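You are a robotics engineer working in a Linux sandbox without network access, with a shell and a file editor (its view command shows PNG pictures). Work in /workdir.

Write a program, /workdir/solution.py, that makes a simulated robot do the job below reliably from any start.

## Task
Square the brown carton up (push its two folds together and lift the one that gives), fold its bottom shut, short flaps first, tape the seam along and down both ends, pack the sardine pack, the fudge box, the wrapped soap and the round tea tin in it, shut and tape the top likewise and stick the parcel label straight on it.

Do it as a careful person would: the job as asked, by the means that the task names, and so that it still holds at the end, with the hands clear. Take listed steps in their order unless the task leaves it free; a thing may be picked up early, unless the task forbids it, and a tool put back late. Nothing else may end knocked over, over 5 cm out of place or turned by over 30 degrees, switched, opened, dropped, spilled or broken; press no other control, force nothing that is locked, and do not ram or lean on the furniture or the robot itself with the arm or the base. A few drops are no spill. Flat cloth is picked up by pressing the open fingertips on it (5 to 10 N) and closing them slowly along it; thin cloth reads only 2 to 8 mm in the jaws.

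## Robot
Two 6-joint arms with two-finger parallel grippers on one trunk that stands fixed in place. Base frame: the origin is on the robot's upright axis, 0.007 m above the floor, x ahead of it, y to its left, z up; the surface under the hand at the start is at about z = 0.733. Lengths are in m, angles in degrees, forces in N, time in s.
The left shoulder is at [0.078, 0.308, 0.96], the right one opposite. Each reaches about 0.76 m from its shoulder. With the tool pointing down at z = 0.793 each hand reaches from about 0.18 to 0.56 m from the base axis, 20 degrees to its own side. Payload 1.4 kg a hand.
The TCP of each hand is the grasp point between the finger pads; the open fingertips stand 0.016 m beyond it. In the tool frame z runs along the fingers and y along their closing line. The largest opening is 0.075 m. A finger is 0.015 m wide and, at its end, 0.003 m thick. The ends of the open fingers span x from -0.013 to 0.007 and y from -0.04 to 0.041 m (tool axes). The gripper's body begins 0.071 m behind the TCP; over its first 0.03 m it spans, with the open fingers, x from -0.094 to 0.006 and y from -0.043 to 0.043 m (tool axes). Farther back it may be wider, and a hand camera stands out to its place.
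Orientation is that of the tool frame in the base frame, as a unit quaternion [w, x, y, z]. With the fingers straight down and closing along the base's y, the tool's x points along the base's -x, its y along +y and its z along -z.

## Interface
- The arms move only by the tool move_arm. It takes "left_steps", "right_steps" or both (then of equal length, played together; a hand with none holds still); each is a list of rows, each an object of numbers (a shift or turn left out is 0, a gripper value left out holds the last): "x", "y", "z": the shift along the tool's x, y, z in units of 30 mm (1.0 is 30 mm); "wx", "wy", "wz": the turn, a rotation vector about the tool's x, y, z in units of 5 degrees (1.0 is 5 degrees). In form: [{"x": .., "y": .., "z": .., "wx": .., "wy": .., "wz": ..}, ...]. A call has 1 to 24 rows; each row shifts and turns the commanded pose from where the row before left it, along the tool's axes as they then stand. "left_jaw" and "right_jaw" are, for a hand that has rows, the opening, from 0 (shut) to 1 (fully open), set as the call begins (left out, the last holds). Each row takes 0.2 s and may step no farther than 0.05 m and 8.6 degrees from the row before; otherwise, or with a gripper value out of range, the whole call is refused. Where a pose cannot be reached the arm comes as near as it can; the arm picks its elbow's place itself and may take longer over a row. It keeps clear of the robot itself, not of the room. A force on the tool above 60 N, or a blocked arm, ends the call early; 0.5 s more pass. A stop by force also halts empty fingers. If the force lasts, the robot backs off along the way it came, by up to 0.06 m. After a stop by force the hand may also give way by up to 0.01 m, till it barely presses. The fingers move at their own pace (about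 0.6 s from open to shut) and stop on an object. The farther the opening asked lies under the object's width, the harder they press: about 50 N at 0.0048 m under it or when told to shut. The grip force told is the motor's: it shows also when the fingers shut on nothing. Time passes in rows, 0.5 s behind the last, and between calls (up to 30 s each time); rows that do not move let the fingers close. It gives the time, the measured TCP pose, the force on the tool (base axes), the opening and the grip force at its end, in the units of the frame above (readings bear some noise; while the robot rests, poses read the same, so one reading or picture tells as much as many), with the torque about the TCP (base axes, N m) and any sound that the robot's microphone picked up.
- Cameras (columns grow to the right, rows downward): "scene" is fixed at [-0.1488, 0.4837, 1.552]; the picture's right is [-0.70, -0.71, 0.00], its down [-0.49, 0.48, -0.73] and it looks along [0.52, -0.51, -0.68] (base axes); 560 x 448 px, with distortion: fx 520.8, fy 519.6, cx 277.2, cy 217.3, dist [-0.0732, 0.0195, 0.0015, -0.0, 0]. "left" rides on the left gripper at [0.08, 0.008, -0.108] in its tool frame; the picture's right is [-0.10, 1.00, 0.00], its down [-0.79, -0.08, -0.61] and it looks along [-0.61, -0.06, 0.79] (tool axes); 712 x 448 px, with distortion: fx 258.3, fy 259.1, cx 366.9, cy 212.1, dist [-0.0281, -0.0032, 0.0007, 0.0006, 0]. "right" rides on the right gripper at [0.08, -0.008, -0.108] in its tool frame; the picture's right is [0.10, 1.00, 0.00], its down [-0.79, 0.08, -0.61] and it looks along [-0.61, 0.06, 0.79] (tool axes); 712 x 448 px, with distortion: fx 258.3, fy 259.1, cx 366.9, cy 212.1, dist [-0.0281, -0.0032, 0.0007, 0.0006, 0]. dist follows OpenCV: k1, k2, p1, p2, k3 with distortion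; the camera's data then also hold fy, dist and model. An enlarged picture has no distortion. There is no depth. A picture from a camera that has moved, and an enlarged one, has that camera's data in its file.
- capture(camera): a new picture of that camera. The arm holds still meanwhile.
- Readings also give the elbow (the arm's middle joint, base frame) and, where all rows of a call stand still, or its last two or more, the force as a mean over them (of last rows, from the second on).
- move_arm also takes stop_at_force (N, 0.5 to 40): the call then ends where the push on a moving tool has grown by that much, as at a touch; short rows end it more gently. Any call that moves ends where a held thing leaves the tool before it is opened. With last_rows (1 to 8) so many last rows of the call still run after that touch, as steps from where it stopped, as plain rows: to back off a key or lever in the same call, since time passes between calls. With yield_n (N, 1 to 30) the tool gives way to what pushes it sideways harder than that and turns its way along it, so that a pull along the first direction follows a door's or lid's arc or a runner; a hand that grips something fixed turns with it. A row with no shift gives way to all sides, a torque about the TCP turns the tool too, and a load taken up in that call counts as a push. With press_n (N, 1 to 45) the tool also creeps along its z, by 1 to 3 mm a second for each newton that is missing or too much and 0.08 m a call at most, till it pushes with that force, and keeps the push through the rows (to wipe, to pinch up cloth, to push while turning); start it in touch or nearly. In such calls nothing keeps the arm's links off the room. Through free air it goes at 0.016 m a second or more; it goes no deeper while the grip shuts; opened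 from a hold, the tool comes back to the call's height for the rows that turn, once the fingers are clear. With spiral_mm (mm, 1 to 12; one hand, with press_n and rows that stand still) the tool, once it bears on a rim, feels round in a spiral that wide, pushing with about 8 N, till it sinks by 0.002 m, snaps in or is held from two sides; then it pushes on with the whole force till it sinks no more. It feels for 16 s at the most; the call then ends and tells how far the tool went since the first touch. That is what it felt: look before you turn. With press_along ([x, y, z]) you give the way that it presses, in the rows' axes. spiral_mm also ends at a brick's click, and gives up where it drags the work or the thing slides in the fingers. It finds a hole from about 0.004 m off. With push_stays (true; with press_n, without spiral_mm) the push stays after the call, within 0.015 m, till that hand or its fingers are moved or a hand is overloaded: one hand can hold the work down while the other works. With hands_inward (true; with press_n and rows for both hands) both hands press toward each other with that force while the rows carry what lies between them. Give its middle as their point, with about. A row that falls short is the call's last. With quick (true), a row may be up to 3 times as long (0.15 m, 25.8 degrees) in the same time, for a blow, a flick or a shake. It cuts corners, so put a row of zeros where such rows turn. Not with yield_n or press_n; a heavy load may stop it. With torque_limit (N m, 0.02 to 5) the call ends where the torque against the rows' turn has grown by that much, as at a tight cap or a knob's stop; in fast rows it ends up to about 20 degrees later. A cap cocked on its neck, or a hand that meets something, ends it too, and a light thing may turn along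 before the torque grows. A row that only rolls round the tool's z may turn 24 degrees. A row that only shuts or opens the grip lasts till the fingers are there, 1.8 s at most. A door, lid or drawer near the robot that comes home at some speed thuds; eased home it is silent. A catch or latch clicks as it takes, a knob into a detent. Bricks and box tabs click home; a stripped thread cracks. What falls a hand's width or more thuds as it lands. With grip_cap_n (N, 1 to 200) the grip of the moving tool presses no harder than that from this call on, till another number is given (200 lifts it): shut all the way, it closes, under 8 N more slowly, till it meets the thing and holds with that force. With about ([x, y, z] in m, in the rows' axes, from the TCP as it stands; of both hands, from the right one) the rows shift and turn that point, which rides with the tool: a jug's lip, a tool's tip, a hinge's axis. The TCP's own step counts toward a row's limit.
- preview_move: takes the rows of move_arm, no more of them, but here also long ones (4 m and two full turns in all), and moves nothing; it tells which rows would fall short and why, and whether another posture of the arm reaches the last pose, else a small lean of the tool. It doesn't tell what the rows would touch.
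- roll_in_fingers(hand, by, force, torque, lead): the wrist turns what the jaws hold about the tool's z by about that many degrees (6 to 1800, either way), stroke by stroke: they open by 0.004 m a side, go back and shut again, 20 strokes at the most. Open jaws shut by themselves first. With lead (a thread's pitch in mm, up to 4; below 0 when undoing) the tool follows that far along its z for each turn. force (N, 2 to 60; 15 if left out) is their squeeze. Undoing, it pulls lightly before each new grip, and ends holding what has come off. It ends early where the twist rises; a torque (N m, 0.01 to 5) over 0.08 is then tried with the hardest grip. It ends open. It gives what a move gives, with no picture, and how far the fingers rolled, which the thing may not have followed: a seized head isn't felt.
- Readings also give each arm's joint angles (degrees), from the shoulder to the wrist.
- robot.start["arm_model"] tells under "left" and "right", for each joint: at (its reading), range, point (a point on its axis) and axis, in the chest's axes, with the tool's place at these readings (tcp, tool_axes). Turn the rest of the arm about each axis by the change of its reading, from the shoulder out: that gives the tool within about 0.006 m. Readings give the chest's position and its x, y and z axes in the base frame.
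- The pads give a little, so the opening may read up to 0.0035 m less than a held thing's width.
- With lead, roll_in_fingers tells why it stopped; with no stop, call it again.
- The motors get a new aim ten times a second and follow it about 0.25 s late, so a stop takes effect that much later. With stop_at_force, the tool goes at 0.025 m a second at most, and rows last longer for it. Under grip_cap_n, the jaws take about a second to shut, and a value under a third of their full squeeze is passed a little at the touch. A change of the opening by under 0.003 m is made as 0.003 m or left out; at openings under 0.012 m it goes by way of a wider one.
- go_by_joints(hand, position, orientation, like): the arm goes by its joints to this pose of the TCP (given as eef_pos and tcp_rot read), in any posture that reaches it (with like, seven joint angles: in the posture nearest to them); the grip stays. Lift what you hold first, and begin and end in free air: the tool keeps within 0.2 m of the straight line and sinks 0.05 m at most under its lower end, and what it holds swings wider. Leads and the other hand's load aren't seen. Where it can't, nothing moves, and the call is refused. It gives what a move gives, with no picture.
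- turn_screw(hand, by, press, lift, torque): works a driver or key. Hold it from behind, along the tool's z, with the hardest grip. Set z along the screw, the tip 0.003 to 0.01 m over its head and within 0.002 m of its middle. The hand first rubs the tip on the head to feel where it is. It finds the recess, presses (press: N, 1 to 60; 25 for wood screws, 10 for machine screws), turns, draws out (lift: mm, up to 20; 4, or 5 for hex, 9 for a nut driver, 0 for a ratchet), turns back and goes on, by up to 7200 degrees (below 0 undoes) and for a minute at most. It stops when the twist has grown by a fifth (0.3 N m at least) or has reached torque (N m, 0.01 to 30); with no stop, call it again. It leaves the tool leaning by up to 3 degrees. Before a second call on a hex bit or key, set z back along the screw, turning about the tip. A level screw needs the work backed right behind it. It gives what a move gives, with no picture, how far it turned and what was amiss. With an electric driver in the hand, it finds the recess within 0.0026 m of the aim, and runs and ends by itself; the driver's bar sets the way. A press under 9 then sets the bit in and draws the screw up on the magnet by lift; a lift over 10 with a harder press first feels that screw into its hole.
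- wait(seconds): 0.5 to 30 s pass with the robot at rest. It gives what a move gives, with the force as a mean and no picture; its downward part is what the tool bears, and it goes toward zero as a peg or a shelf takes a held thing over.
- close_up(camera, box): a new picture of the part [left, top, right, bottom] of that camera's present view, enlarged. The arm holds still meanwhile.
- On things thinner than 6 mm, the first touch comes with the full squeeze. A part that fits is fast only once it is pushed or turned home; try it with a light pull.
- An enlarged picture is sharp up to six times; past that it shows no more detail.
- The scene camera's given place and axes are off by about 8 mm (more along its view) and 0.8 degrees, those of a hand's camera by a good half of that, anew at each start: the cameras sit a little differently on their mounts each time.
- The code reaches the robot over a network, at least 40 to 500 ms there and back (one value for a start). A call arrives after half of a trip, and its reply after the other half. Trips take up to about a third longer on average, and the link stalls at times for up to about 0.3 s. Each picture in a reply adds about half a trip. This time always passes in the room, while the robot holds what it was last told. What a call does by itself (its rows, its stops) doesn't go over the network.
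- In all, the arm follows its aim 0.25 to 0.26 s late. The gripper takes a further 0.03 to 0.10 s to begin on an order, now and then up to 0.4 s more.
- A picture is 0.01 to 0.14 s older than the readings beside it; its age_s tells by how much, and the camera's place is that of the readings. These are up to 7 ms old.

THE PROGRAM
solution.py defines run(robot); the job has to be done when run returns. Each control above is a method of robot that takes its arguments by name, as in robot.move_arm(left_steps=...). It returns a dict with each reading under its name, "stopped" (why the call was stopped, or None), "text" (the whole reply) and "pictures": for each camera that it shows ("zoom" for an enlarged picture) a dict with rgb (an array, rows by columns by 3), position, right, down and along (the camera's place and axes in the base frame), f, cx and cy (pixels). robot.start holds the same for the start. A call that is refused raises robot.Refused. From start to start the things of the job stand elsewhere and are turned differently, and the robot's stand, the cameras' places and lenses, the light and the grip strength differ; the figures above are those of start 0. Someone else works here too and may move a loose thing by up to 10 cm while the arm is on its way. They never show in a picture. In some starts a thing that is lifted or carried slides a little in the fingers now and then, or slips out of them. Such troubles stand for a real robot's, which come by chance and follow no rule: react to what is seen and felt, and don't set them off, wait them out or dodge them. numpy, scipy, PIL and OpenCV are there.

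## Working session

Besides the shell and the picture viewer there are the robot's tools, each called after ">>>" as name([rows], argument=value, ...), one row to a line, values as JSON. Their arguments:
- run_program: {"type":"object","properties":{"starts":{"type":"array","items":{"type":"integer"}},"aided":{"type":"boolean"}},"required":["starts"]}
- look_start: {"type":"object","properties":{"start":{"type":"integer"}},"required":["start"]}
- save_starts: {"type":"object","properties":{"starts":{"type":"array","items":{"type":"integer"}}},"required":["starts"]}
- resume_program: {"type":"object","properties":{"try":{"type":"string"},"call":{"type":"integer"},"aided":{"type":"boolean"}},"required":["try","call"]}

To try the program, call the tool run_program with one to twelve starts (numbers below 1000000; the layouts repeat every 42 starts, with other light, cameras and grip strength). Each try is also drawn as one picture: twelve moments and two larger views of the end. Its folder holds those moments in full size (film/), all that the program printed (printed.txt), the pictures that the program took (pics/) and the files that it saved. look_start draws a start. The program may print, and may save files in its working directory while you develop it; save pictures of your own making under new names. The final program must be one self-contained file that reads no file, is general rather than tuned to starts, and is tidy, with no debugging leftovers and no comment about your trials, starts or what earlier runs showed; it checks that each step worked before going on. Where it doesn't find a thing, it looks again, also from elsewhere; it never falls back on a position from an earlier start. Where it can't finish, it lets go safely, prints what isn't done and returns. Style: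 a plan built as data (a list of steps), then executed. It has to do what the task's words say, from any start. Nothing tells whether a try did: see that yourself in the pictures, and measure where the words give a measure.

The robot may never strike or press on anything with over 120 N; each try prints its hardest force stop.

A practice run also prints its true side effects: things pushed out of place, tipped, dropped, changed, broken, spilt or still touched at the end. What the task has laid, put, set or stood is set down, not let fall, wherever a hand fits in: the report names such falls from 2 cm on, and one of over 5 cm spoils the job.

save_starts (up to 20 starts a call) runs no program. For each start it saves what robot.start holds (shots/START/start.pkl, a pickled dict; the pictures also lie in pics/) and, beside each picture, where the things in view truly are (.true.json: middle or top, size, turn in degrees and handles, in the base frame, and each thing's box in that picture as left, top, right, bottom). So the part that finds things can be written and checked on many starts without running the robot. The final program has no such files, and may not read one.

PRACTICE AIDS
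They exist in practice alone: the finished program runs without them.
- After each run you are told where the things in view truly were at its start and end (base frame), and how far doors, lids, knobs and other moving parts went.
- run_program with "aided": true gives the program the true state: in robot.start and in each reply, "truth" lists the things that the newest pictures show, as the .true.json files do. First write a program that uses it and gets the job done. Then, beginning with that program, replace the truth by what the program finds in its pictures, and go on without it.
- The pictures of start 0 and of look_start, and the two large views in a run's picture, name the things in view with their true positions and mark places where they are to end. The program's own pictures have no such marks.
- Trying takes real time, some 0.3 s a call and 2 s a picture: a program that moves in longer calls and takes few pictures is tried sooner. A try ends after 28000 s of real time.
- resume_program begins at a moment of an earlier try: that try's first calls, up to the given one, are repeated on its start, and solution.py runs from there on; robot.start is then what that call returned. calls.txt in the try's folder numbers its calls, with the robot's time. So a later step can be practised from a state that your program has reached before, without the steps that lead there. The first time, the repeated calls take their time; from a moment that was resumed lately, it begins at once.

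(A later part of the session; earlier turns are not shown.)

```bash
cd /workdir && cat p/models.py p/rig.py
```

```text
from sight import *

# ---------------------------------------------------------------- the things' shapes

# A thing's form is the list of values that its shape takes besides its pose.
Thing = namedtuple("Thing", "pose form", defaults=((),))

# The carton's frame rides on its front wall: origin in the middle of the squared carton, x along the seam,
# z towards its top. Its form is the corner's angle and those of its eight flaps, inward from straight.
LENGTH, WIDTH, HEIGHT, FLAP, CARD = 0.244, 0.174, 0.101, 0.085, 0.004
WALLS = ("left", "back", "right", "front")
SHORT, LONG = WALLS[::2], WALLS[1::2]
ENDS = {"top": 1, "bottom": -1}
HINGES = ["corner"] + [(wall, end) for end in ENDS for wall in WALLS]

# Colour, usual half sizes and number of sides.
GOODS = {"sardine pack": ("yellow", (0.052, 0.028, 0.0135), 4), "fudge box": ("purple", (0.05, 0.024, 0.018), 4),
         "wrapped soap": ("pink", (0.0385, 0.0245, 0.014), 4), "tea tin": ("green", (0.0255, 0.0255, 0.0195), 24)}

# The tape gun's frame: origin in the roller, x away from the handle, y towards the roll.
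ROLL, HANDLE, GUN_MIDDLE, ROLLER = np.array([-0.1073, 0.0578, 0.002]), np.array([-0.23, 0.031, 0]), np.array([-0.115, 0.045, 0]), 0.013

# The label's frame: x from its free end towards the feeder's back.
LABEL, FEEDER_HEIGHT = (0.057, 0.038, 0.0003), 0.0745


def carton_plates(carton):
    """Walls and flaps, each with x along the crease, y outward and z away from the middle or the crease."""
    B, form = carton
    turns = rot(Z, np.array([-form[0], 0, 180 - form[0], 180]))
    along, across = (LENGTH - CARD) * X / 2, (WIDTH - CARD) * turns[2, :, 0] / 2
    walls = B @ pose(np.array([along, across, -along, -across]) + across - (WIDTH - CARD) * Y / 2, turns) @ pose(CARD / 2 * Y)
    halves, rims = np.tile([WIDTH - CARD, LENGTH - CARD], 2) / 2, np.tile([HEIGHT / 2 - 0.0035, HEIGHT / 2], 2)
    plates = {wall: Solid(W, (half, CARD / 2, rim), "card") for wall, W, half, rim in zip(WALLS, walls, halves, rims)}
    for (end, s), angles in zip(ENDS.items(), np.reshape(form[1:], (2, 4))):
        poses = walls @ np.diag([s, 1, s, 1]) @ pose(rims[:, None] * Z, rot(X, angles)) @ pose(FLAP / 2 * Z)
        plates.update({(wall, end): Solid(F, (half - 0.002, CARD / 2, FLAP / 2), "card") for wall, F, half in zip(WALLS, poses, halves)})
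    return plates


def angle(carton, hinge):
    return carton.form[HINGES.index(hinge)]


def flap_angles(carton, walls, end):
    return np.array([angle(carton, (wall, end)) for wall in walls])


def bent(carton, angles):
    """The carton with other angles at some hinges."""
    return carton._replace(form=np.array([angles.get(hinge, now) for hinge, now in zip(HINGES, carton.form)], float))


def shape(name, thing):
    """The solids that make up a thing."""
    if name == "carton":
        return list(carton_plates(thing).values())
    if name in GOODS:
        colour, half, sides = GOODS[name]
        return [Solid(thing.pose @ pose((thing.form[0] - 1) * half[2] * Z), np.multiply(half, thing.form[0]), colour, sides)]
    return moved(thing.pose, {
        "tape gun": [Solid(pose(ROLL), (0.053, 0.053, 0.024), "orange", 24), Solid(pose(ROLL), (0.0355, 0.0355, 0.026), "blue", 24),
                     Solid(pose(HANDLE), (0.0635, 0.011, 0.014), "blue"), Solid(pose([-0.022, 0.008, 0]), (0.035, 0.018, 0.027))],
        "feeder": [Solid(pose(), LABEL, "white"), Solid(pose([0.0305, 0, -0.038]), (0.053, 0.059, 0.0365), "dark")],
        "label": [Solid(pose(), LABEL, "white")],
        "leaflet": [Solid(turn(Y, 29.5) @ pose(0.152 * Z), (0.001, 0.212, 0.152), "white"),
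                    Solid(turn(Y, 29.5) @ pose([0.045, 0, 0.14]), (0.04, 0.19, 0.13))]}[name])


def stances(name, table):
    """The ways in which a thing may lie on the table, at the base frame's axis."""
    if name == "carton":
        return [Thing(pose((table + (WIDTH + CARD) / 2) * Z, rot(X, 90)), np.array([2.0] + [0] * 8))]
    if name in GOODS:
        half = GOODS[name][1]
        return [Thing(pose((table + half[k]) * Z, R), np.ones(1)) for k, R in ((2, np.eye(3)), (1, rot(X, 90)), (0, rot(Y, 90)))]
    return [Thing(pose((table + {"tape gun": 0.029, "feeder": FEEDER_HEIGHT, "leaflet": -0.007}[name]) * Z))]


Sighting = namedtuple("Sighting", "thing score spread fit")


def refit(name, views, thing, blockers=(), shift=0.015, twist=6.0, lift=0.001, tilt=0.2, form=None, **options):
    """Fit a thing to the views, starting from where it is thought to be."""
    def placed(v):
        return Thing(pose(thing.pose[:3, 3] + v[:3], expm(np.radians(v[3:6])) @ thing.pose[:3, :3]), v[6:])

    form = np.full(len(thing.form), 0.05) if form is None else form
    spacing = {"carton": 0.012, "leaflet": 0.025}.get(name, 0.006)
    result = fit(views, lambda v: shape(name, placed(v)), np.r_[np.zeros(6), thing.form],
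                 np.r_[shift, shift, lift, tilt, tilt, twist, form], blockers, spacing, **options)
    found = placed(result.values)
    score = result.match * min(1, result.count / 30) * min(1, coverage(views, result.eyes, shape(name, found), blockers) / 0.7)
    return Sighting(found, score, result.spread, result)


def search(name, views, ways, area, blockers=(), **options):
    """The best sighting of a thing anywhere in the area."""
    yaws = np.arange(0, 180, 15) if name in GOODS else np.arange(-50, 51, 10) if name == "feeder" else np.arange(0, 360, 10)
    found = []
    for rank, way in enumerate(ways):
        for place in likely_places(views, shape(name, way), area, yaws, 2 if rank else 4):
            seen = refit(name, views, way._replace(pose=place @ way.pose), blockers, **{"twist": 10, **options})
            found.append((seen.score - 0.08 * (rank > 0), seen))
    return max(found, key=lambda f: f[0])[1]


def search_leaflet(views, table, behind, blockers):
    """The best sighting of the leaflet's stand, which faces the robot from behind the given point."""
    way = stances("leaflet", table)[0].pose
    places = [pose([behind[0] + x, behind[1] + y, 0], rot(Z, yaw)) for x, y, yaw in grid((0.15, 0.23, 0.31, 0.39), (-0.1, 0, 0.1), (-16, 0, 16))]
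    return max((refit("leaflet", views, Thing(place @ way), blockers, 0.05, 12, 0.004, spans=(45, 20, 10, 5)) for place in places),
               key=lambda seen: seen.score)
from models import *

# ---------------------------------------------------------------- driving the robot

CAMERAS = SIDES + ("scene",)
OPEN, GENTLY = 0.075, 0.025

# The whole trim holds that of each arm, and then the scene camera's nudge.
ARM_SPREAD = np.repeat([0.009, 0.04, 0.0045, 0.007, 0.0025, 0.007], 3)
TRIM_SPREAD = np.r_[ARM_SPREAD, ARM_SPREAD, 0.008, 0.008, 0.014, [0.014] * 3]
TRIM_OF = {"left": slice(0, 18), "right": slice(18, 36), "scene": slice(36, 42)}

# What a hand carries: balls that cover it, its weight and where that acts, and the point that it works with.
Load = namedtuple("Load", "balls weight middle point", defaults=(np.zeros((0, 4)), 0.0, TIP, TIP))
Shot = namedtuple("Shot", "camera picture joints openings")


class Failed(Exception):
    """Something did not go as it should; the step may be tried again."""


def trimmed_eye(shot, trim):
    own = trim[..., TRIM_OF[shot.camera]]
    if shot.camera == "scene":
        return pose(shot.picture["position"], axes(shot.picture["along"], shot.picture["right"])) @ nudge(own)
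    arm = Arm(shot.camera, own)
    return arm.forward(shot.joints[shot.camera] + arm.offsets) @ arm.mount


def trim_effect(shot, trim):
    """How each value of the trim nudges the shot's camera."""
    return offset(trimmed_eye(shot, trim), trimmed_eye(shot, trim + 1e-4 * np.eye(len(trim)))).T / 1e-4


class Rig:
    """The robot with true poses in and out: it makes up for joint offsets, friction and softness."""

    def __init__(self, robot):
        self.robot, self.reply, self.sounds = robot, robot.start, ""
        self.scene = robot.start["pictures"]["scene"]
        self.set_trim(0 * TRIM_SPREAD, np.diag(TRIM_SPREAD ** 2))
        self.greys = {camera: [] for camera in CAMERAS}
        self.load = {side: Load() for side in SIDES}
        self.friction = {side: FRICTION for side in SIDES}
        self.restart()

    def set_trim(self, trim, doubt):
        self.trim, self.trim_doubt = trim, doubt
        self.arms = {side: Arm(side, trim[TRIM_OF[side]]) for side in SIDES}

    def restart(self):
        """Take the measured poses as the commanded ones."""
        self.sent = {side: self.reading(side) for side in SIDES}
        self.aim = {side: self.joints(side) for side in SIDES}
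        self.drag, self.bias = ({side: np.zeros(6) for side in SIDES} for _ in range(2))
        self.push = {side: np.zeros(3) for side in SIDES}

    def call(self, control, **arguments):
        try:
            reply = getattr(self.robot, control)(**arguments)
        except self.robot.Refused as refusal:
            raise Failed(f"{control} was refused: {refusal}") from refusal
        peek("call", self, control, reply)  #D
        if "left_eef_pos" in reply:
            self.reply = reply
        self.sounds += " ".join(line for line in reply["text"].split("\n") if "heard" in line)
        return reply

    def reading(self, side):
        return pose(self.reply[side + "_eef_pos"], Rotation.from_quat(np.roll(self.reply[side + "_tcp_rot"], -1)).as_matrix())

    def joints(self, side):
        return AS_READ[side].inverse(self.reading(side))[0] + self.arms[side].offsets

    def hand(self, side):
        return self.arms[side].forward(self.joints(side))

    def point(self, side):
        """Where the fingertips, or the working point of what they hold, are."""
        return apply(self.hand(side), self.load[side].point)

    def lag(self, side):
        """From the working point to where it should be."""
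        return apply(self.arms[side].forward(self.aim[side]), self.load[side].point) - self.point(side)

    def opening(self, side):
        return self.reply[side + "_grip_width"]

    def give(self, side, q, force):
        """How far the joints yield under the hand's load and this push."""
        load = self.load[side]
        torque = np.einsum("...ij,...i", self.arms[side].jacobian(q, load.point), force) + load.weight * self.arms[side].jacobian(q, load.middle)[..., 2, :]
        return torque / STIFFNESS

    def rubbing(self, side, q):
        """How far friction holds the joints back, going the way they last went."""
        return self.drag[side] * self.friction[side] * [1, 1 + 0.8 * max(math.sin(q[1]), -0.3), 1, 1, 1, 1]

    def effort(self, side):
        """The force that the working point exerts, as the joints' yielding shows it."""
        q = self.joints(side)
        strain = AS_READ[side].inverse(self.sent[side])[0] + self.arms[side].offsets - q - self.give(side, q, np.zeros(3)) - self.rubbing(side, q)
        return np.linalg.lstsq(self.arms[side].jacobian(q, self.load[side].point).T / (STIFFNESS * FRICTION)[:, None], strain / FRICTION, rcond=None)[0]

    def leads(self, side, path, forces):
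        """By how much the command must run ahead of each joint vector, against friction and softness."""
        at, drags = self.joints(side), []
        for q in path + 0.2 * (self.give(side, path, forces) - self.give(side, path, self.push[side])):
            moving = 1 - np.exp(-((q - at) / 0.004) ** 2)
            self.drag[side] = self.drag[side] + moving * (np.sign(q - at) - self.drag[side])
            at = at + moving * (q - at)
            drags.append(self.rubbing(side, q))
        return np.array(drags) + self.bias[side] - self.arms[side].offsets + self.give(side, path, forces)

    def learn_friction(self, side):
        """After a move through free air: joints that fell short have more friction than was thought."""
        short = np.clip((self.aim[side] - self.joints(side)) * self.drag[side] ** 3, -0.015, 0.015)
        self.friction[side] = np.clip(self.friction[side] + 0.2 * short, 0.3 * FRICTION, 2.5 * FRICTION)

    def play(self, paths, push=None, jaws=None, **options):
        """Take the arms through joint vectors, one a row, while their pushes change to the given ones."""
        commands = {}
        for side, path in paths.items():
            forces = np.linspace(self.push[side], (push or {}).get(side, np.zeros(3)), len(path) + 1)[1:]
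            least = np.maximum(LOW[side], np.radians([-180, -90, -74, -90, -86, -120]))
            wanted = np.clip(path + self.leads(side, path, forces), least + 0.02, HIGH[side] - [0.02, 0.02, 0.02, 0.02, 0.05, 0.02])
            commands[side] = np.vstack([AS_READ[side].inverse(self.sent[side])[0], wanted])
            self.aim[side], self.push[side] = path[-1], forces[-1]
        steps = [gap(P[:-1], P[1:]) for side, Q in commands.items() for P in [AS_READ[side].forward(Q)]]
        parts = np.max([np.maximum(far / 0.046, turned / 8) for far, turned in steps], 0).astype(int) + 1
        poses = {side: AS_READ[side].forward(np.concatenate([np.linspace(a, b, n + 1)[1:] for a, b, n in zip(Q, Q[1:], parts)]))
                 for side, Q in commands.items()}
        options.update({side + "_jaw": float(np.clip(width / OPEN, 0, 1)) for side, width in (jaws or {}).items()})
        for first in range(0, parts.sum(), 24):
            for side, P in poses.items():
                P = np.array([self.sent[side], *P[first:first + 24]])
                rows = offset(P[:-1], P[1:]) / np.repeat([0.03, math.radians(5)], 3)
                options[side + "_steps"] = [dict(zip(("x", "y", "z", "wx", "wy", "wz"), row)) for row in rows.tolist()]
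                self.sent[side] = P[-1]
            reply = self.call("move_arm", **options)
            if reply["stopped"] or "out of reach" in reply["text"]:
                self.restart()
                raise Failed(reply["stopped"] or "a pose was out of reach")

    def move(self, goals, speed=0.12, rest=0, **options):
        """Move hands in straight lines to a pose each, or through equally many."""
        ways = {side: np.array([self.arms[side].forward(self.aim[side]), *np.reshape(goal, (-1, 4, 4))]) for side, goal in goals.items()}
        steps = [gap(P[:-1], P[1:]) for P in ways.values()]
        parts = np.max([np.maximum(far, turned / 250) / (0.2 * speed) for far, turned in steps], 0).astype(int) + 1
        paths = {}
        for side, P in ways.items():
            poses = np.concatenate([blend(A, B, np.linspace(0, 1, n + 1)[1:]) for A, B, n in zip(P, P[1:], parts)] + [P[-1:]] * rest)
            paths[side], margin = self.arms[side].inverse(poses)
            if margin.min() < -8:
                raise Failed(f"the {side} arm cannot go that way")
        self.play(paths, **options)

    def creep(self, goals, within=0.003, tries=3, most=12.0, loose=None, **options):
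        """Move, then make up for what the hands lack, but not along the loose ways or beyond a force. True if they got there."""
        for left in range(tries)[::-1]:
            self.move(goals, **options)
            goals, lacks = {side: self.arms[side].forward(self.aim[side]) for side in goals}, {}
            for side, goal in goals.items():
                ways = np.reshape((loose or {}).get(side, []), (-1, 3))
                goal = pose(-ways.T @ ways @ self.lag(side)) @ goal
                far, turned = gap(goal @ pose(self.load[side].point), self.hand(side) @ pose(self.load[side].point))
                if max(far, 0.0012 * turned) > within:
                    lacks[side] = np.clip(self.arms[side].inverse(goal)[0] - self.joints(side), -0.15, 0.15)
            if not lacks:
                return True
            for side, lack in lacks.items() if left else ():
                strain = np.linalg.norm(self.effort(side) - self.push[side]) / most
                self.bias[side] = (self.bias[side] + lack * (lack * self.drag[side] > 0)) / max(1, strain)
        return False

    def grip(self, side, width, **options):
        """Set the jaws and give the opening that they come to."""
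        self.play({side: np.array([self.aim[side]] * 3)}, self.push, {side: width}, **options)
        return self.opening(side)

    def wait(self, seconds):
        self.call("wait", seconds=seconds)

    def snapshot(self, camera, picture):
        return Shot(camera, picture, {side: self.joints(side) - self.arms[side].offsets for side in SIDES}, {side: self.opening(side) for side in SIDES})

    def shoot(self, camera, around=None):
        """A new picture; the scene camera's is enlarged to the points given."""
        if around is not None and camera == "scene":
            size = np.array(self.scene["rgb"].shape[1::-1])
            local = apply(inv(trimmed_eye(self.snapshot(camera, self.scene), self.trim)), around)
            pixels = local[:, :2] / local[:, 2:] * self.scene["f"] + [self.scene["cx"], self.scene["cy"]]
            half = size * np.clip((0.5 * np.ptp(pixels, axis=0) + 25) / size, 0.1, 0.5).max()
            middle = np.clip((pixels.min(0) + pixels.max(0)) / 2, half, size - half)
            box = np.r_[middle - half, middle + half].astype(int).tolist()
            return self.snapshot(camera, self.call("close_up", camera=camera, box=box)["pictures"]["zoom"])
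        return self.snapshot(camera, self.call("capture", camera=camera)["pictures"][camera])

    def view(self, shot):
        effect, camera = trim_effect(shot, self.trim), shot.camera
        play = np.repeat([0.0004, 0.0004] if camera == "scene" else [0.0015, 0.005], 3)
        lumps = [lump for side in SIDES for lump in self.arms[side].lumps(shot.joints[side] + self.arms[side].offsets, shot.openings[side], side == camera)]
        return View(shot.picture, trimmed_eye(shot, self.trim), np.linalg.cholesky(effect @ self.trim_doubt @ effect.T + np.diag(play ** 2)),
                    lumps, np.median(self.greys[camera], 0) if self.greys[camera] else None)
```

```bash
cd /workdir && cat p/planner.py p/survey.py p/handler.py
```

```text
from rig import *

# ---------------------------------------------------------------- planning moves

# One moment of a move: a pose for each candidate, the jaws' opening, the solids to keep off,
# those that the fingertips may touch, balls that cover what is held, and the other arm's joints.
Stage = namedtuple("Stage", "poses opening solids touched held other", defaults=((), np.zeros((0, 4)), None))
Choice = namedtuple("Choice", "cost side poses index")


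def tool_turns():
    """An even spread of tool orientations, from level to straight down."""
    n = np.arange(160) + 0.5
    z = 0.05 - 1.05 * n / len(n)
    ways = np.c_[np.sqrt(1 - z * z) * np.cos(2.39996 * n), np.sqrt(1 - z * z) * np.sin(2.39996 * n), z]
    return (axes(ways, X)[:, None] @ rot(Z, np.arange(0, 360, 20))).reshape(-1, 3, 3)


ANY_TURN = tool_turns()


def tip_at(point, R):
    """Tool poses that put the fingertips at the point."""
    return pose(point - R @ TIP, R)


def balls_round(solids, frame):
    """Balls that roughly cover solids, in the given frame."""
    balls = []
    for solid in moved(inv(frame), solids):
        r = max(min(solid.half), 0.008)
        inside = np.maximum(np.array(solid.half) - r, 0) * (1 if solid.sides == 4 else 0.8)
        centres = grid(*[np.linspace(-h, h, int(2 * h / (r + 0.025)) + 2) if h > 0.005 else [0] for h in inside])
        balls.append(np.c_[apply(solid.pose, centres), np.full(len(centres), r)])
    return np.concatenate(balls)


def viewpoints(side, target, distances, elevations):
    """Tool poses whose camera sees the target just beyond the fingertips."""
    far, around, down, roll = grid(distances, range(0, 360, 15), elevations, range(0, 360, 20)).T
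    looking = rot(Z, around) @ rot(Y, down + 90)
    return pose(target - far[:, None] * looking[:, :, 2], looking @ rot(Z, roll) @ rot(X, -18)) @ inv(MOUNT[side])


def stacked(stages):
    return np.array(np.broadcast_arrays(*[np.reshape(stage.poses, (-1, 4, 4)) for stage in stages]))


def cheapest(choices):
    return min(choices, key=lambda choice: choice[0])


class Planner(Rig):
    """Knows where the things are, and finds postures and ways that keep off them."""

    def __init__(self, robot):
        super().__init__(robot)
        self.table, self.things = 0.74, {}

    def solids(self, *but):
        return [solid for name, thing in self.things.items() if name not in but for solid in shape(name, thing)]

    def cramp(self, side, Q, stage, room=None):
        """How much each joint vector lacks of its clearance: 0 for nothing, 1 at a touch."""
        hand = np.vstack(hand_parts(stage.opening) + [stage.held])
        centres, radii = self.arms[side].balls(Q, hand)
        behind = np.ones(len(radii))
        behind[:len(hand)] = np.r_[TIP[2] - hand[:len(hand) - len(stage.held), 2], np.full(len(stage.held), 0.009)]
        want = np.clip(0.3 * behind, 0.004, 0.022) if room is None else np.full(len(radii), room)
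        firm = (behind > 0.01) | (room is not None)
        lack = ((1 - (centres[..., 2] - radii - self.table - 1.5 * (room or 0)) / want) * firm).max(-1)
        flat = centres.reshape(-1, len(radii), 3)
        middles = flat.mean(0)
        sweep = np.linalg.norm(flat - middles, axis=2).max(0) + radii + want
        for solids, counted in ((list(stage.solids) + TRUNK, True), (stage.touched, firm)):
            for solid in solids:
                near = np.flatnonzero((distance(middles, solid) < sweep) & counted)
                if len(near):
                    lack = np.maximum(lack, (1 - (distance(centres[..., near, :], solid) - radii[near]) / want[near]).max(-1))
        big = np.flatnonzero((radii > 0.0075) | (behind < 0.005))
        own = big[big < len(hand)]
        upper = carry(self.arms[side].frames(Q)[1], np.outer([0, 0.06, 0.12, 0.18], [0, 0, 1, 0]))
        pole = SHOULDER[side] + np.outer([-0.09, -0.04, 0.02], Z)
        for others, size in ((upper, 0.045), (pole, 0.062)):
            apart = np.linalg.norm(centres[..., own, None, :] - others[..., None, :, :], axis=-1).min(-1) - radii[own] - size
            lack = np.maximum(lack, 1.5 - apart.min(-1) / 0.03)
        if stage.other is not None:
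            other = OTHER[side]
            others, sizes = self.arms[other].balls(stage.other, np.vstack(hand_parts(self.opening(other)) + [self.load[other].balls]))
            mine = centres[..., big, :]
            apart = np.sqrt(np.maximum((mine ** 2).sum(-1)[..., None] + (others ** 2).sum(-1) - 2 * mine @ others.T, 0))
            lack = np.maximum(lack, 1 - ((apart - sizes).min(-1) - radii[big]).min(-1) / 0.03)
        return np.maximum(lack, 0)

    def rate(self, side, stages, prefer=0.0, stay=0.01, slack=np.inf):
        """What each candidate costs in reach and clearance; those that cannot come within slack of the best get no cost."""
        Q, margin = self.arms[side].inverse(stacked(stages))
        margin = np.minimum(margin, 84 - np.degrees(np.abs(Q[..., 4]))).min(0)
        cost = prefer + 2 * np.maximum(0, 1 - margin / 20) ** 2 + (12 - margin) * (margin < 2) + stay * ((Q[0] - self.aim[side]) ** 2).sum(-1)
        cost = cost + 10 * (np.abs(np.diff(Q, axis=0)) > 2.2).any((0, 2))
        order, total = np.argsort(cost), np.full(len(cost), np.inf)
        for first in range(0, min(len(order), 1500), 150):
            batch = order[first:first + 150]
            if first and cost[batch[0]] > min(total.min() + slack, cost.min() + 10):
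                break
            lack = np.array([self.cramp(side, q[batch], stage) for q, stage in zip(Q, stages)])
            total[batch] = cost[batch] + 4 * lack.max(0) ** 2
            if total[batch].min() == total.min():  #D
                n = total[batch].argmin()  #D
                self.why = (side, round(total.min(), 2), "margin", round(margin[batch[n]]), "lack", lack[:, n].round(1), "q", np.degrees(Q[0, batch[n]]).round())  #D
        return total

    def choose(self, side, stages, prefer=0.0, stay=0.01):
        """The candidate that is best within reach and clear of things at all stages."""
        total = self.rate(side, stages, prefer, stay, -0.2)
        return Choice(total.min(), side, stacked(stages)[:, total.argmin()], total.argmin())

    def route(self, side, goal, stage):
        """Joint vectors, a row apart, along a smooth way to the goal that keeps off everything."""
        start, chance = self.aim[side], np.random.default_rng(int(10 * self.reply["time"]))

        def ways(bows, count):
            u = (0.5 - 0.5 * np.cos(np.linspace(0, math.pi, count)))[:, None]
            return start + u * (goal - start) + np.hstack([9 * u * (1 - u) ** 3, 16 * (u - u * u) ** 2, 9 * u ** 3 * (1 - u)]) @ bows

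        ends = self.cramp(side, np.array([start, goal]), stage, 0.03)
        places = self.arms[side].forward(np.array([start, goal]))[:, :3, 3]

        def costs(bows):
            Q = ways(bows, 26)[:, 1:-1]
            away = np.linalg.norm(self.arms[side].forward(Q)[..., None, :3, 3] - places, axis=-1)
            lack = np.maximum(self.cramp(side, Q, stage, 0.03) - (ends * np.clip(1.1 - away / 0.15, 0, 1)).max(-1), 0)
            low = np.minimum(np.maximum(self.arms[side].limits()[0] + 0.1, [-3, -1.3, -1.2, -3, -1.3, -3]), np.minimum(start, goal))
            high = np.maximum(np.minimum(self.arms[side].limits()[1] - 0.1, [3, 3, 3, 3, 1.3, 3]), np.maximum(start, goal))
            beyond = np.maximum(0, np.maximum(low - Q, Q - high)).sum((1, 2))
            length = np.linalg.norm(np.diff(Q, axis=1) * [1, 1, 1, 0.5, 0.5, 0.3], axis=2).sum(1)
            return 5 * (lack ** 2).sum(1) + 20 * beyond, length, lack.max(1)

        raised = np.array([[0, -0.3, 0, 0.3, 0, 0], [0, 0, -0.3, 0.3, 0, 0], [0, -0.3, -0.1, 0, 0, 0], [0, -0.3, 0.15, 0, 0, 0]])
        bows = np.concatenate([np.zeros((1, 3, 6))] + [raised[:, None] * np.array(shares)[:, None] * size for size in (0.4, 1, 1.8)
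                                                       for shares in ((1, 0, 0), (0, 0, 1), (0.8, 0, 0.8))])
        for width in (0.3, 0.2, 0.4, 0.15, 0.3, 0.1, 0.15, 0.07, 0.05, 0.03):
            harm, length, worst = costs(bows)
            order = np.argsort(harm + length)
            best = bows[order[0]]
            if harm[order[0]] < 0.1:
                break
            noise = chance.normal(size=(50, 3, 6)) * width * chance.uniform(0.1, 1, (50, 3, 1))
            bows = np.concatenate([bows[order[:5]], bows[order[np.arange(50) % 5]] * chance.uniform(0.8, 1.1, (50, 1, 1)) + noise])
        if harm[order[0]] > 0.3:  #D
            log("   route", side, "harm", harm[order[0]], "worst", worst[order[0]], "ends", ends, "length", length[order[0]])  #D
        if worst[order[0]] > 0.9:
            raise Failed(f"the {side} arm has no free way")
        Q = ways(best, 100)
        far, turned = gap(self.arms[side].forward(Q[:-1]), self.arms[side].forward(Q[1:]))
        rows = np.r_[0, np.cumsum(np.max([far / 0.04, turned / 7, np.abs(np.diff(Q, axis=0)).max(1) / 0.17], 0))]
        at = np.linspace(0, rows[-1], int(rows[-1]) + 2)[1:]
        return np.transpose([np.interp(np.r_[at[:-1], rows[-1] - min(0.3, 0.3 * rows[-1]), rows[-1]], rows, column) for column in Q.T])

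    def go(self, side, goal, opening=None, but=()):
        """Take a hand through free air to a pose."""
        widest = max(self.opening(side), opening or 0)
        stage = Stage(goal, widest, self.solids(*but), (), self.load[side].balls, self.joints(OTHER[side]))
        self.bias[side] = np.zeros(6)
        self.play({side: self.route(side, self.arms[side].inverse(goal)[0], stage)}, jaws=None if opening is None else {side: opening})
        if not self.load[side].weight:
            self.learn_friction(side)

    def lookout(self, side, target, far=0.42, aside=0.3):
        """Take a hand out of the other's way, to where its camera sees the target."""
        poses = viewpoints(side, target, far * np.array([0.85, 1, 1.15, 1.3]), (35, 45, 55, 65, 75))
        eyes = (poses @ MOUNT[side])[:, :3, 3] - target
        prefer = (30 * (np.linalg.norm(eyes, axis=1) - far) ** 2 + 4 * (unit(eyes)[:, 2] - 0.75) ** 2
                  + 60 * np.maximum(0, aside - SIGN[side] * (poses[:, 1, 3] - target[1])) ** 2
                  + 200 * np.maximum(0, self.table + 0.24 - poses[:, 2, 3]) ** 2 + 200 * np.maximum(0, 0.15 - poses[:, 0, 3]) ** 2)
        Q, margin = self.arms[side].inverse(poses)
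        poses, prefer = poses[margin > 0], prefer[margin > 0]
        parts = self.arms[side].balls(Q[margin > 0], hand_parts(0)[3])[0] - target
        prefer += np.maximum(0, 1 - np.linalg.norm(np.cross(parts, unit(self.scene["position"] - target)), axis=2) / 0.2).mean(1) * 3
        stage = Stage(poses, OPEN, self.solids(), other=self.joints(OTHER[side]))
        self.go(side, self.choose(side, [stage], prefer, 0.03).poses[0])
from planner import *

# ---------------------------------------------------------------- finding the things

BENCH = (0.12, 0.92, -0.95, 0.6)
SEEN = 0.3


class Surveyor(Planner):
    """Finds the things, and uses the flat carton to true up the arms and the cameras."""

    def __init__(self, robot):
        super().__init__(robot)
        self.home, self.free = {}, None

    def blockers(self, *but):
        return TRUNK[:1] + self.solids(*but)

    def look(self, cameras=CAMERAS, around=None):
        return [self.view(self.shoot(camera, around)) for camera in cameras]

    def calibration_poses(self, side, middle, count):
        """Postures that see the flat carton and between them tell most about the arm's trim."""
        poses = viewpoints(side, middle, (0.3, 0.38, 0.46), (40, 52, 64, 78))
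        Q, margin = self.arms[side].inverse(poses)
        Q = Q[(margin > 10) & (np.abs(Q[:, 4]) < 1.2) & (poses[:, 2, 3] > self.table + 0.16) & (poses[:, 0, 3] > 0.15)]
        Q = Q[self.cramp(side, Q, Stage(None, OPEN, self.solids(), other=self.joints(OTHER[side])), 0.05) == 0]
        Q = Q[::len(Q) // 150 + 1]
        effects = np.array([trim_effect(Shot(side, None, {side: q}, None), self.trim) / np.repeat([0.002, 0.006], 3)[:, None] for q in Q])
        known, chosen = np.diag(TRIM_SPREAD ** -2), []
        for _ in range(count if len(Q) else 0):
            options = known + np.swapaxes(effects, 1, 2) @ effects
            n = np.argmax(np.linalg.slogdet(options)[1])
            known, effects[n] = options[n], 0
            chosen.append(Q[n])
        return chosen

    def solve_trim(self, shots):
        """Set the trim, the flat carton's pose and the table's height so that the shots agree. Gives the share that do."""
        carton, first_table = self.things["carton"], self.table
        for spans in ((45, 20, 12, 6, 4), (12, 6, 4)):
            solids, measures = shape("carton", carton), []
            for shot in shots:
                view = self.view(shot)
                view.doubt = np.linalg.cholesky(view.doubt @ view.doubt.T + np.diag(np.repeat([0.008, 0.02], 3) ** 2))
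                result = fit([view], lambda _: solids, [0], [1], self.blockers("carton"), spans=spans)
                peek("fit", "carton", [view], result.eyes, solids, result.match) if len(spans) == 3 else None  #D
                if result.match > 0.55 and result.count > 50:
                    firmness = result.grasp[0] + np.linalg.inv(view.doubt @ view.doubt.T)
                    measures.append((shot, inv(carton.pose) @ result.eyes[0], np.linalg.inv(firmness) + np.diag(np.repeat([0.001, 0.003], 3) ** 2)))
            if len(measures) < len(shots) / 2:
                return 0.0
            scales = [np.linalg.inv(np.linalg.cholesky(doubt)) for _, _, doubt in measures]

            def placed(v):
                return pose(carton.pose[:3, 3] + v[-4:-1], rot(Z, v[-1]) @ carton.pose[:3, :3])

            def misses(v):
                rows = np.array([S @ offset(trimmed_eye(shot, v), placed(v) @ eye) for S, (shot, eye, _) in zip(scales, measures)])
                return np.r_[v[:-4] / TRIM_SPREAD, (rows / (1 + (rows ** 2).sum(1, keepdims=True) / 12) ** 0.35).ravel()]

            solution = least_squares(misses, np.r_[self.trim, np.zeros(4)], x_scale=np.r_[TRIM_SPREAD, 0.01, 0.01, 0.01, 1], ftol=1e-3)
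            self.set_trim(solution.x[:-4], np.linalg.inv(solution.jac[:, :-4].T @ solution.jac[:, :-4]))
            self.table += solution.x[-2]
            self.things["carton"] = carton = carton._replace(pose=placed(solution.x))
        self.things["leaflet"] = Thing(pose((self.table - first_table) * Z) @ self.things["leaflet"].pose)
        log("trim", mm(self.trim), "table", mm(self.table), "chi", (solution.fun[len(TRIM_SPREAD):].reshape(-1, 6) ** 2).sum(1).round(), len(shots))  #D
        return ((solution.fun[len(TRIM_SPREAD):].reshape(-1, 6) ** 2).sum(1) < 12).sum() / len(shots)

    def overview(self, attempt):
        """Raise both hands, look over the bench, and give the three shots."""
        target = np.array([0.45, (-0.2, -0.35, -0.05)[attempt % 3], self.table])
        for side in SIDES:
            self.lookout(side, target, 0.55, 0.25 - 0.1 * (attempt % 2))
        shots = [self.shoot(camera) for camera in CAMERAS]
        for shot in shots:
            self.greys[shot.camera].append(View(shot.picture, pose(), None).grey)
        return shots

    def calibrate(self, attempt):
        self.set_trim(0 * TRIM_SPREAD, np.diag(TRIM_SPREAD ** 2))
        self.restart()
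        self.things = {}
        shots = self.overview(attempt)
        views = [self.view(shot) for shot in shots]
        seen = search("carton", views, stances("carton", self.table), BENCH, self.blockers(), lift=0.008)
        peek("seen", self, "carton", views, seen)  #D
        level, B = stances("carton", self.table)[0], seen.thing.pose
        carton = level._replace(pose=pose(B[:3, 3], rot(Z, heading(B[:3, 0])) @ level.pose[:3, :3]))
        around = corners(shape("carton", carton))
        stand = search_leaflet(views, around[:, 2].min(), around.mean(0), self.blockers())
        peek("seen", self, "leaflet", views, stand)  #D
        if min(seen.score, stand.score) < SEEN:
            raise Failed("the flat carton or its leaflet is not in sight")
        self.table, self.things = around[:, 2].min(), {"carton": carton, "leaflet": stand.thing}
        shots.append(self.shoot("scene", around))
        for side in SIDES:
            rest = self.arms[side].forward(self.aim[side])
            left = self.calibration_poses(side, around.mean(0), 8)
            while left:
                q = left.pop(int(np.argmin(np.linalg.norm(left - self.aim[side], axis=1))))
                self.go(side, self.arms[side].forward(q))
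                shots.append(self.shoot(side))
                self.greys[side].append(View(shots[-1].picture, pose(), None).grey)
            self.go(side, rest)
        shots += [self.shoot("scene", around), self.shoot("left")]
        if self.solve_trim(shots) < 0.75:
            raise Failed("the pictures of the flat carton disagree")
        self.aim = {side: self.aim[side] + self.arms[side].offsets for side in SIDES}
        self.survey([self.view(shot) for shot in shots])

    def survey(self, views):
        """Find all the things, and take the part of the table that they span as the room to work in."""
        self.things["leaflet"] = refit("leaflet", views, self.things["leaflet"], self.blockers("leaflet")).thing
        for name in ("feeder", "tape gun", *GOODS):
            seen = search(name, views[:3] + views[4::3], stances(name, self.table), BENCH, self.blockers(name))
            seen = refit(name, views, seen.thing, self.blockers(name), spans=(12, 6, 4))
            peek("seen", self, name, views, seen)  #D
            self.things[name] = seen.thing if seen.score > SEEN else self.hunt(name)
        self.home = dict(self.things)
        feet = corners([solid for solid in self.solids() if solid.colour])
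        self.free = cv2.convexHull(feet[feet[:, 2] < self.table + 0.02, :2].astype(np.float32))[:, 0].astype(float)

    def hunt(self, name):
        """Look for a thing all over the bench, from one place after another."""
        for y in (0.1, -0.6, -0.25, 0.35):
            side = SIDES[y < 0]
            self.lookout(side, np.array([0.42, y, self.table]), 0.4, -1)
            views = self.look((side, "scene"))
            seen = search(name, views, stances(name, self.table), BENCH, self.blockers(name))
            peek("seen", self, name, views, seen)  #D
            if seen.score > SEEN:
                return seen.thing
        raise Failed(f"the {name} is nowhere in sight")
from survey import *

# ---------------------------------------------------------------- keeping track of the things, picking and placing

FAIR, DOABLE = 3.0, 9.0


def ground(T, table):
    """The level frame on the table under a pose, with x along its heading."""
    return pose([*T[:2, 3], table], rot(Z, heading(T[:3, 0])))


def resting(carton, table):
    """The carton, let down or raised till it touches the table."""
    return carton._replace(pose=pose((table - corners(shape("carton", carton))[:, 2].min()) * Z) @ carton.pose)


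def shifts_about(point, steps):
    """Poses for rows of (x, y, turn about the upright through the point)."""
    return pose(point + np.c_[steps[:, :2], 0 * steps[:, 0]], rot(Z, steps[:, 2])) @ pose(-point)


def cheapest_of(first_costs, plan, most=120):
    """Make plans in the order of their first costs for as long as that may pay. Gives the least sum of costs and its plan."""
    best = np.inf, None
    for n in np.argsort(first_costs)[:most]:
        if first_costs[n] + 0.5 < best[0]:
            cost, made = plan(n)
            best = cheapest([best, (first_costs[n] + cost, made)])
    return best


class Handler(Surveyor):
    """Looks at a thing again before each use, and moves things from place to place."""

    @property
    def carton(self):
        return self.things["carton"]

    def fit_carton(self, views, guess, play):
        """Fit the carton, and try other angles for each flap that doesn't show where it should."""
        options = dict(blockers=self.blockers("carton"), lift=0.002, tilt=1.0)
        seen = refit("carton", views, guess, form=play, **options)
        for n, hinge in enumerate(HINGES[1:], 1):
            if play[n] > 5 and seen.fit.proof[3 + n] < 0 and seen.score > SEEN:
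                others = [refit("carton", views, bent(seen.thing, {hinge: a}), shift=0.003, twist=1, form=np.where(np.arange(9) == n, 15, 2),
                                spans=(20, 8, 4), **options) for a in range(0, 121, 24)]
                seen = max([seen] + others, key=lambda s: s.fit.proof.sum() + 3 * (s is seen))
        return seen

    def watch(self, *guesses, free=SIDES):
        """Look at the carton, and take the best fit from these guesses of its state. The free hands may move to see more."""
        guesses = guesses or [self.carton]
        middle = guesses[0].pose[:3, 3]
        play = np.array([8 if hinge == "corner" or ENDS[hinge[1]] * guesses[0].pose[2, 2] > -0.5 else 2 for hinge in HINGES])
        for attempt in range(3):
            for side in free if attempt else ():
                self.lookout(side, middle, 0.3 + 0.12 * attempt, 0.3 - 0.1 * attempt)
            views = self.look(around=None if attempt else middle + 1.2 * (corners(shape("carton", guesses[0])) - middle))
            found = [self.fit_carton(views, guess, play) for guess in guesses]
            for guess in guesses if max(seen.score for seen in found) < 0.55 else ():
                way = guess._replace(pose=inv(ground(guess.pose, 0)) @ guess.pose)
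                yaws = heading(guess.pose[:3, 0]) + np.arange(-80, 81, 10)
                for place in likely_places(views, shape("carton", way), np.repeat(middle[:2], 2) + [-0.2, 0.2, -0.2, 0.2], yaws, 3):
                    found.append(self.fit_carton(views, way._replace(pose=place @ way.pose), play))
            seen = max(found, key=lambda s: s.score)
            peek("seen", self, "carton", views, seen)  #D
            if seen.score > 0.5 - 0.05 * attempt:
                self.things["carton"] = seen.thing
                return seen.thing
        raise Failed("the carton is not as it should be")

    def check_still(self, carton):
        """With the hands about to touch it: see that the carton is where it was."""
        far, turned = gap(self.watch(carton).pose, carton.pose)
        if far > 0.012 or turned > 5:
            raise Failed("the carton was moved")

    def step_back(self, *sides):
        for side in sides or SIDES:
            self.lookout(side, self.carton.pose[:3, 3])

    def crowding(self, places, solids, room, overhang, *but):
        """What it costs to move solids by each of these poses: for nearness to other things and to the rim of the free table."""
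        balls = balls_round(solids, pose())
        centres = carry(places, balls)
        near = np.min([(distance(centres, solid) - balls[:, 3]).min(-1) for solid in self.solids(*but)], 0)
        outward = unit(np.roll(self.free, -1, 0) - self.free)[:, ::-1] * [1, -1]
        beyond = (centres[..., :2] @ outward.T - (outward * self.free).sum(1)).max((-1, -2))
        return 6 * np.maximum(0, 1 - near / room) ** 2 + 20 * (near < 0) + (np.maximum(0, beyond) / overhang) ** 2

    def come_to(self, choices, openings=(0.0, 0.0)):
        """Take each hand through free air to the first pose of its choice, and settle it there."""
        for choice, opening in zip(choices, openings):
            self.go(choice.side, choice.poses[0], opening)
        self.creep({choice.side: choice.poses[0] for choice in choices}, tries=2)
```

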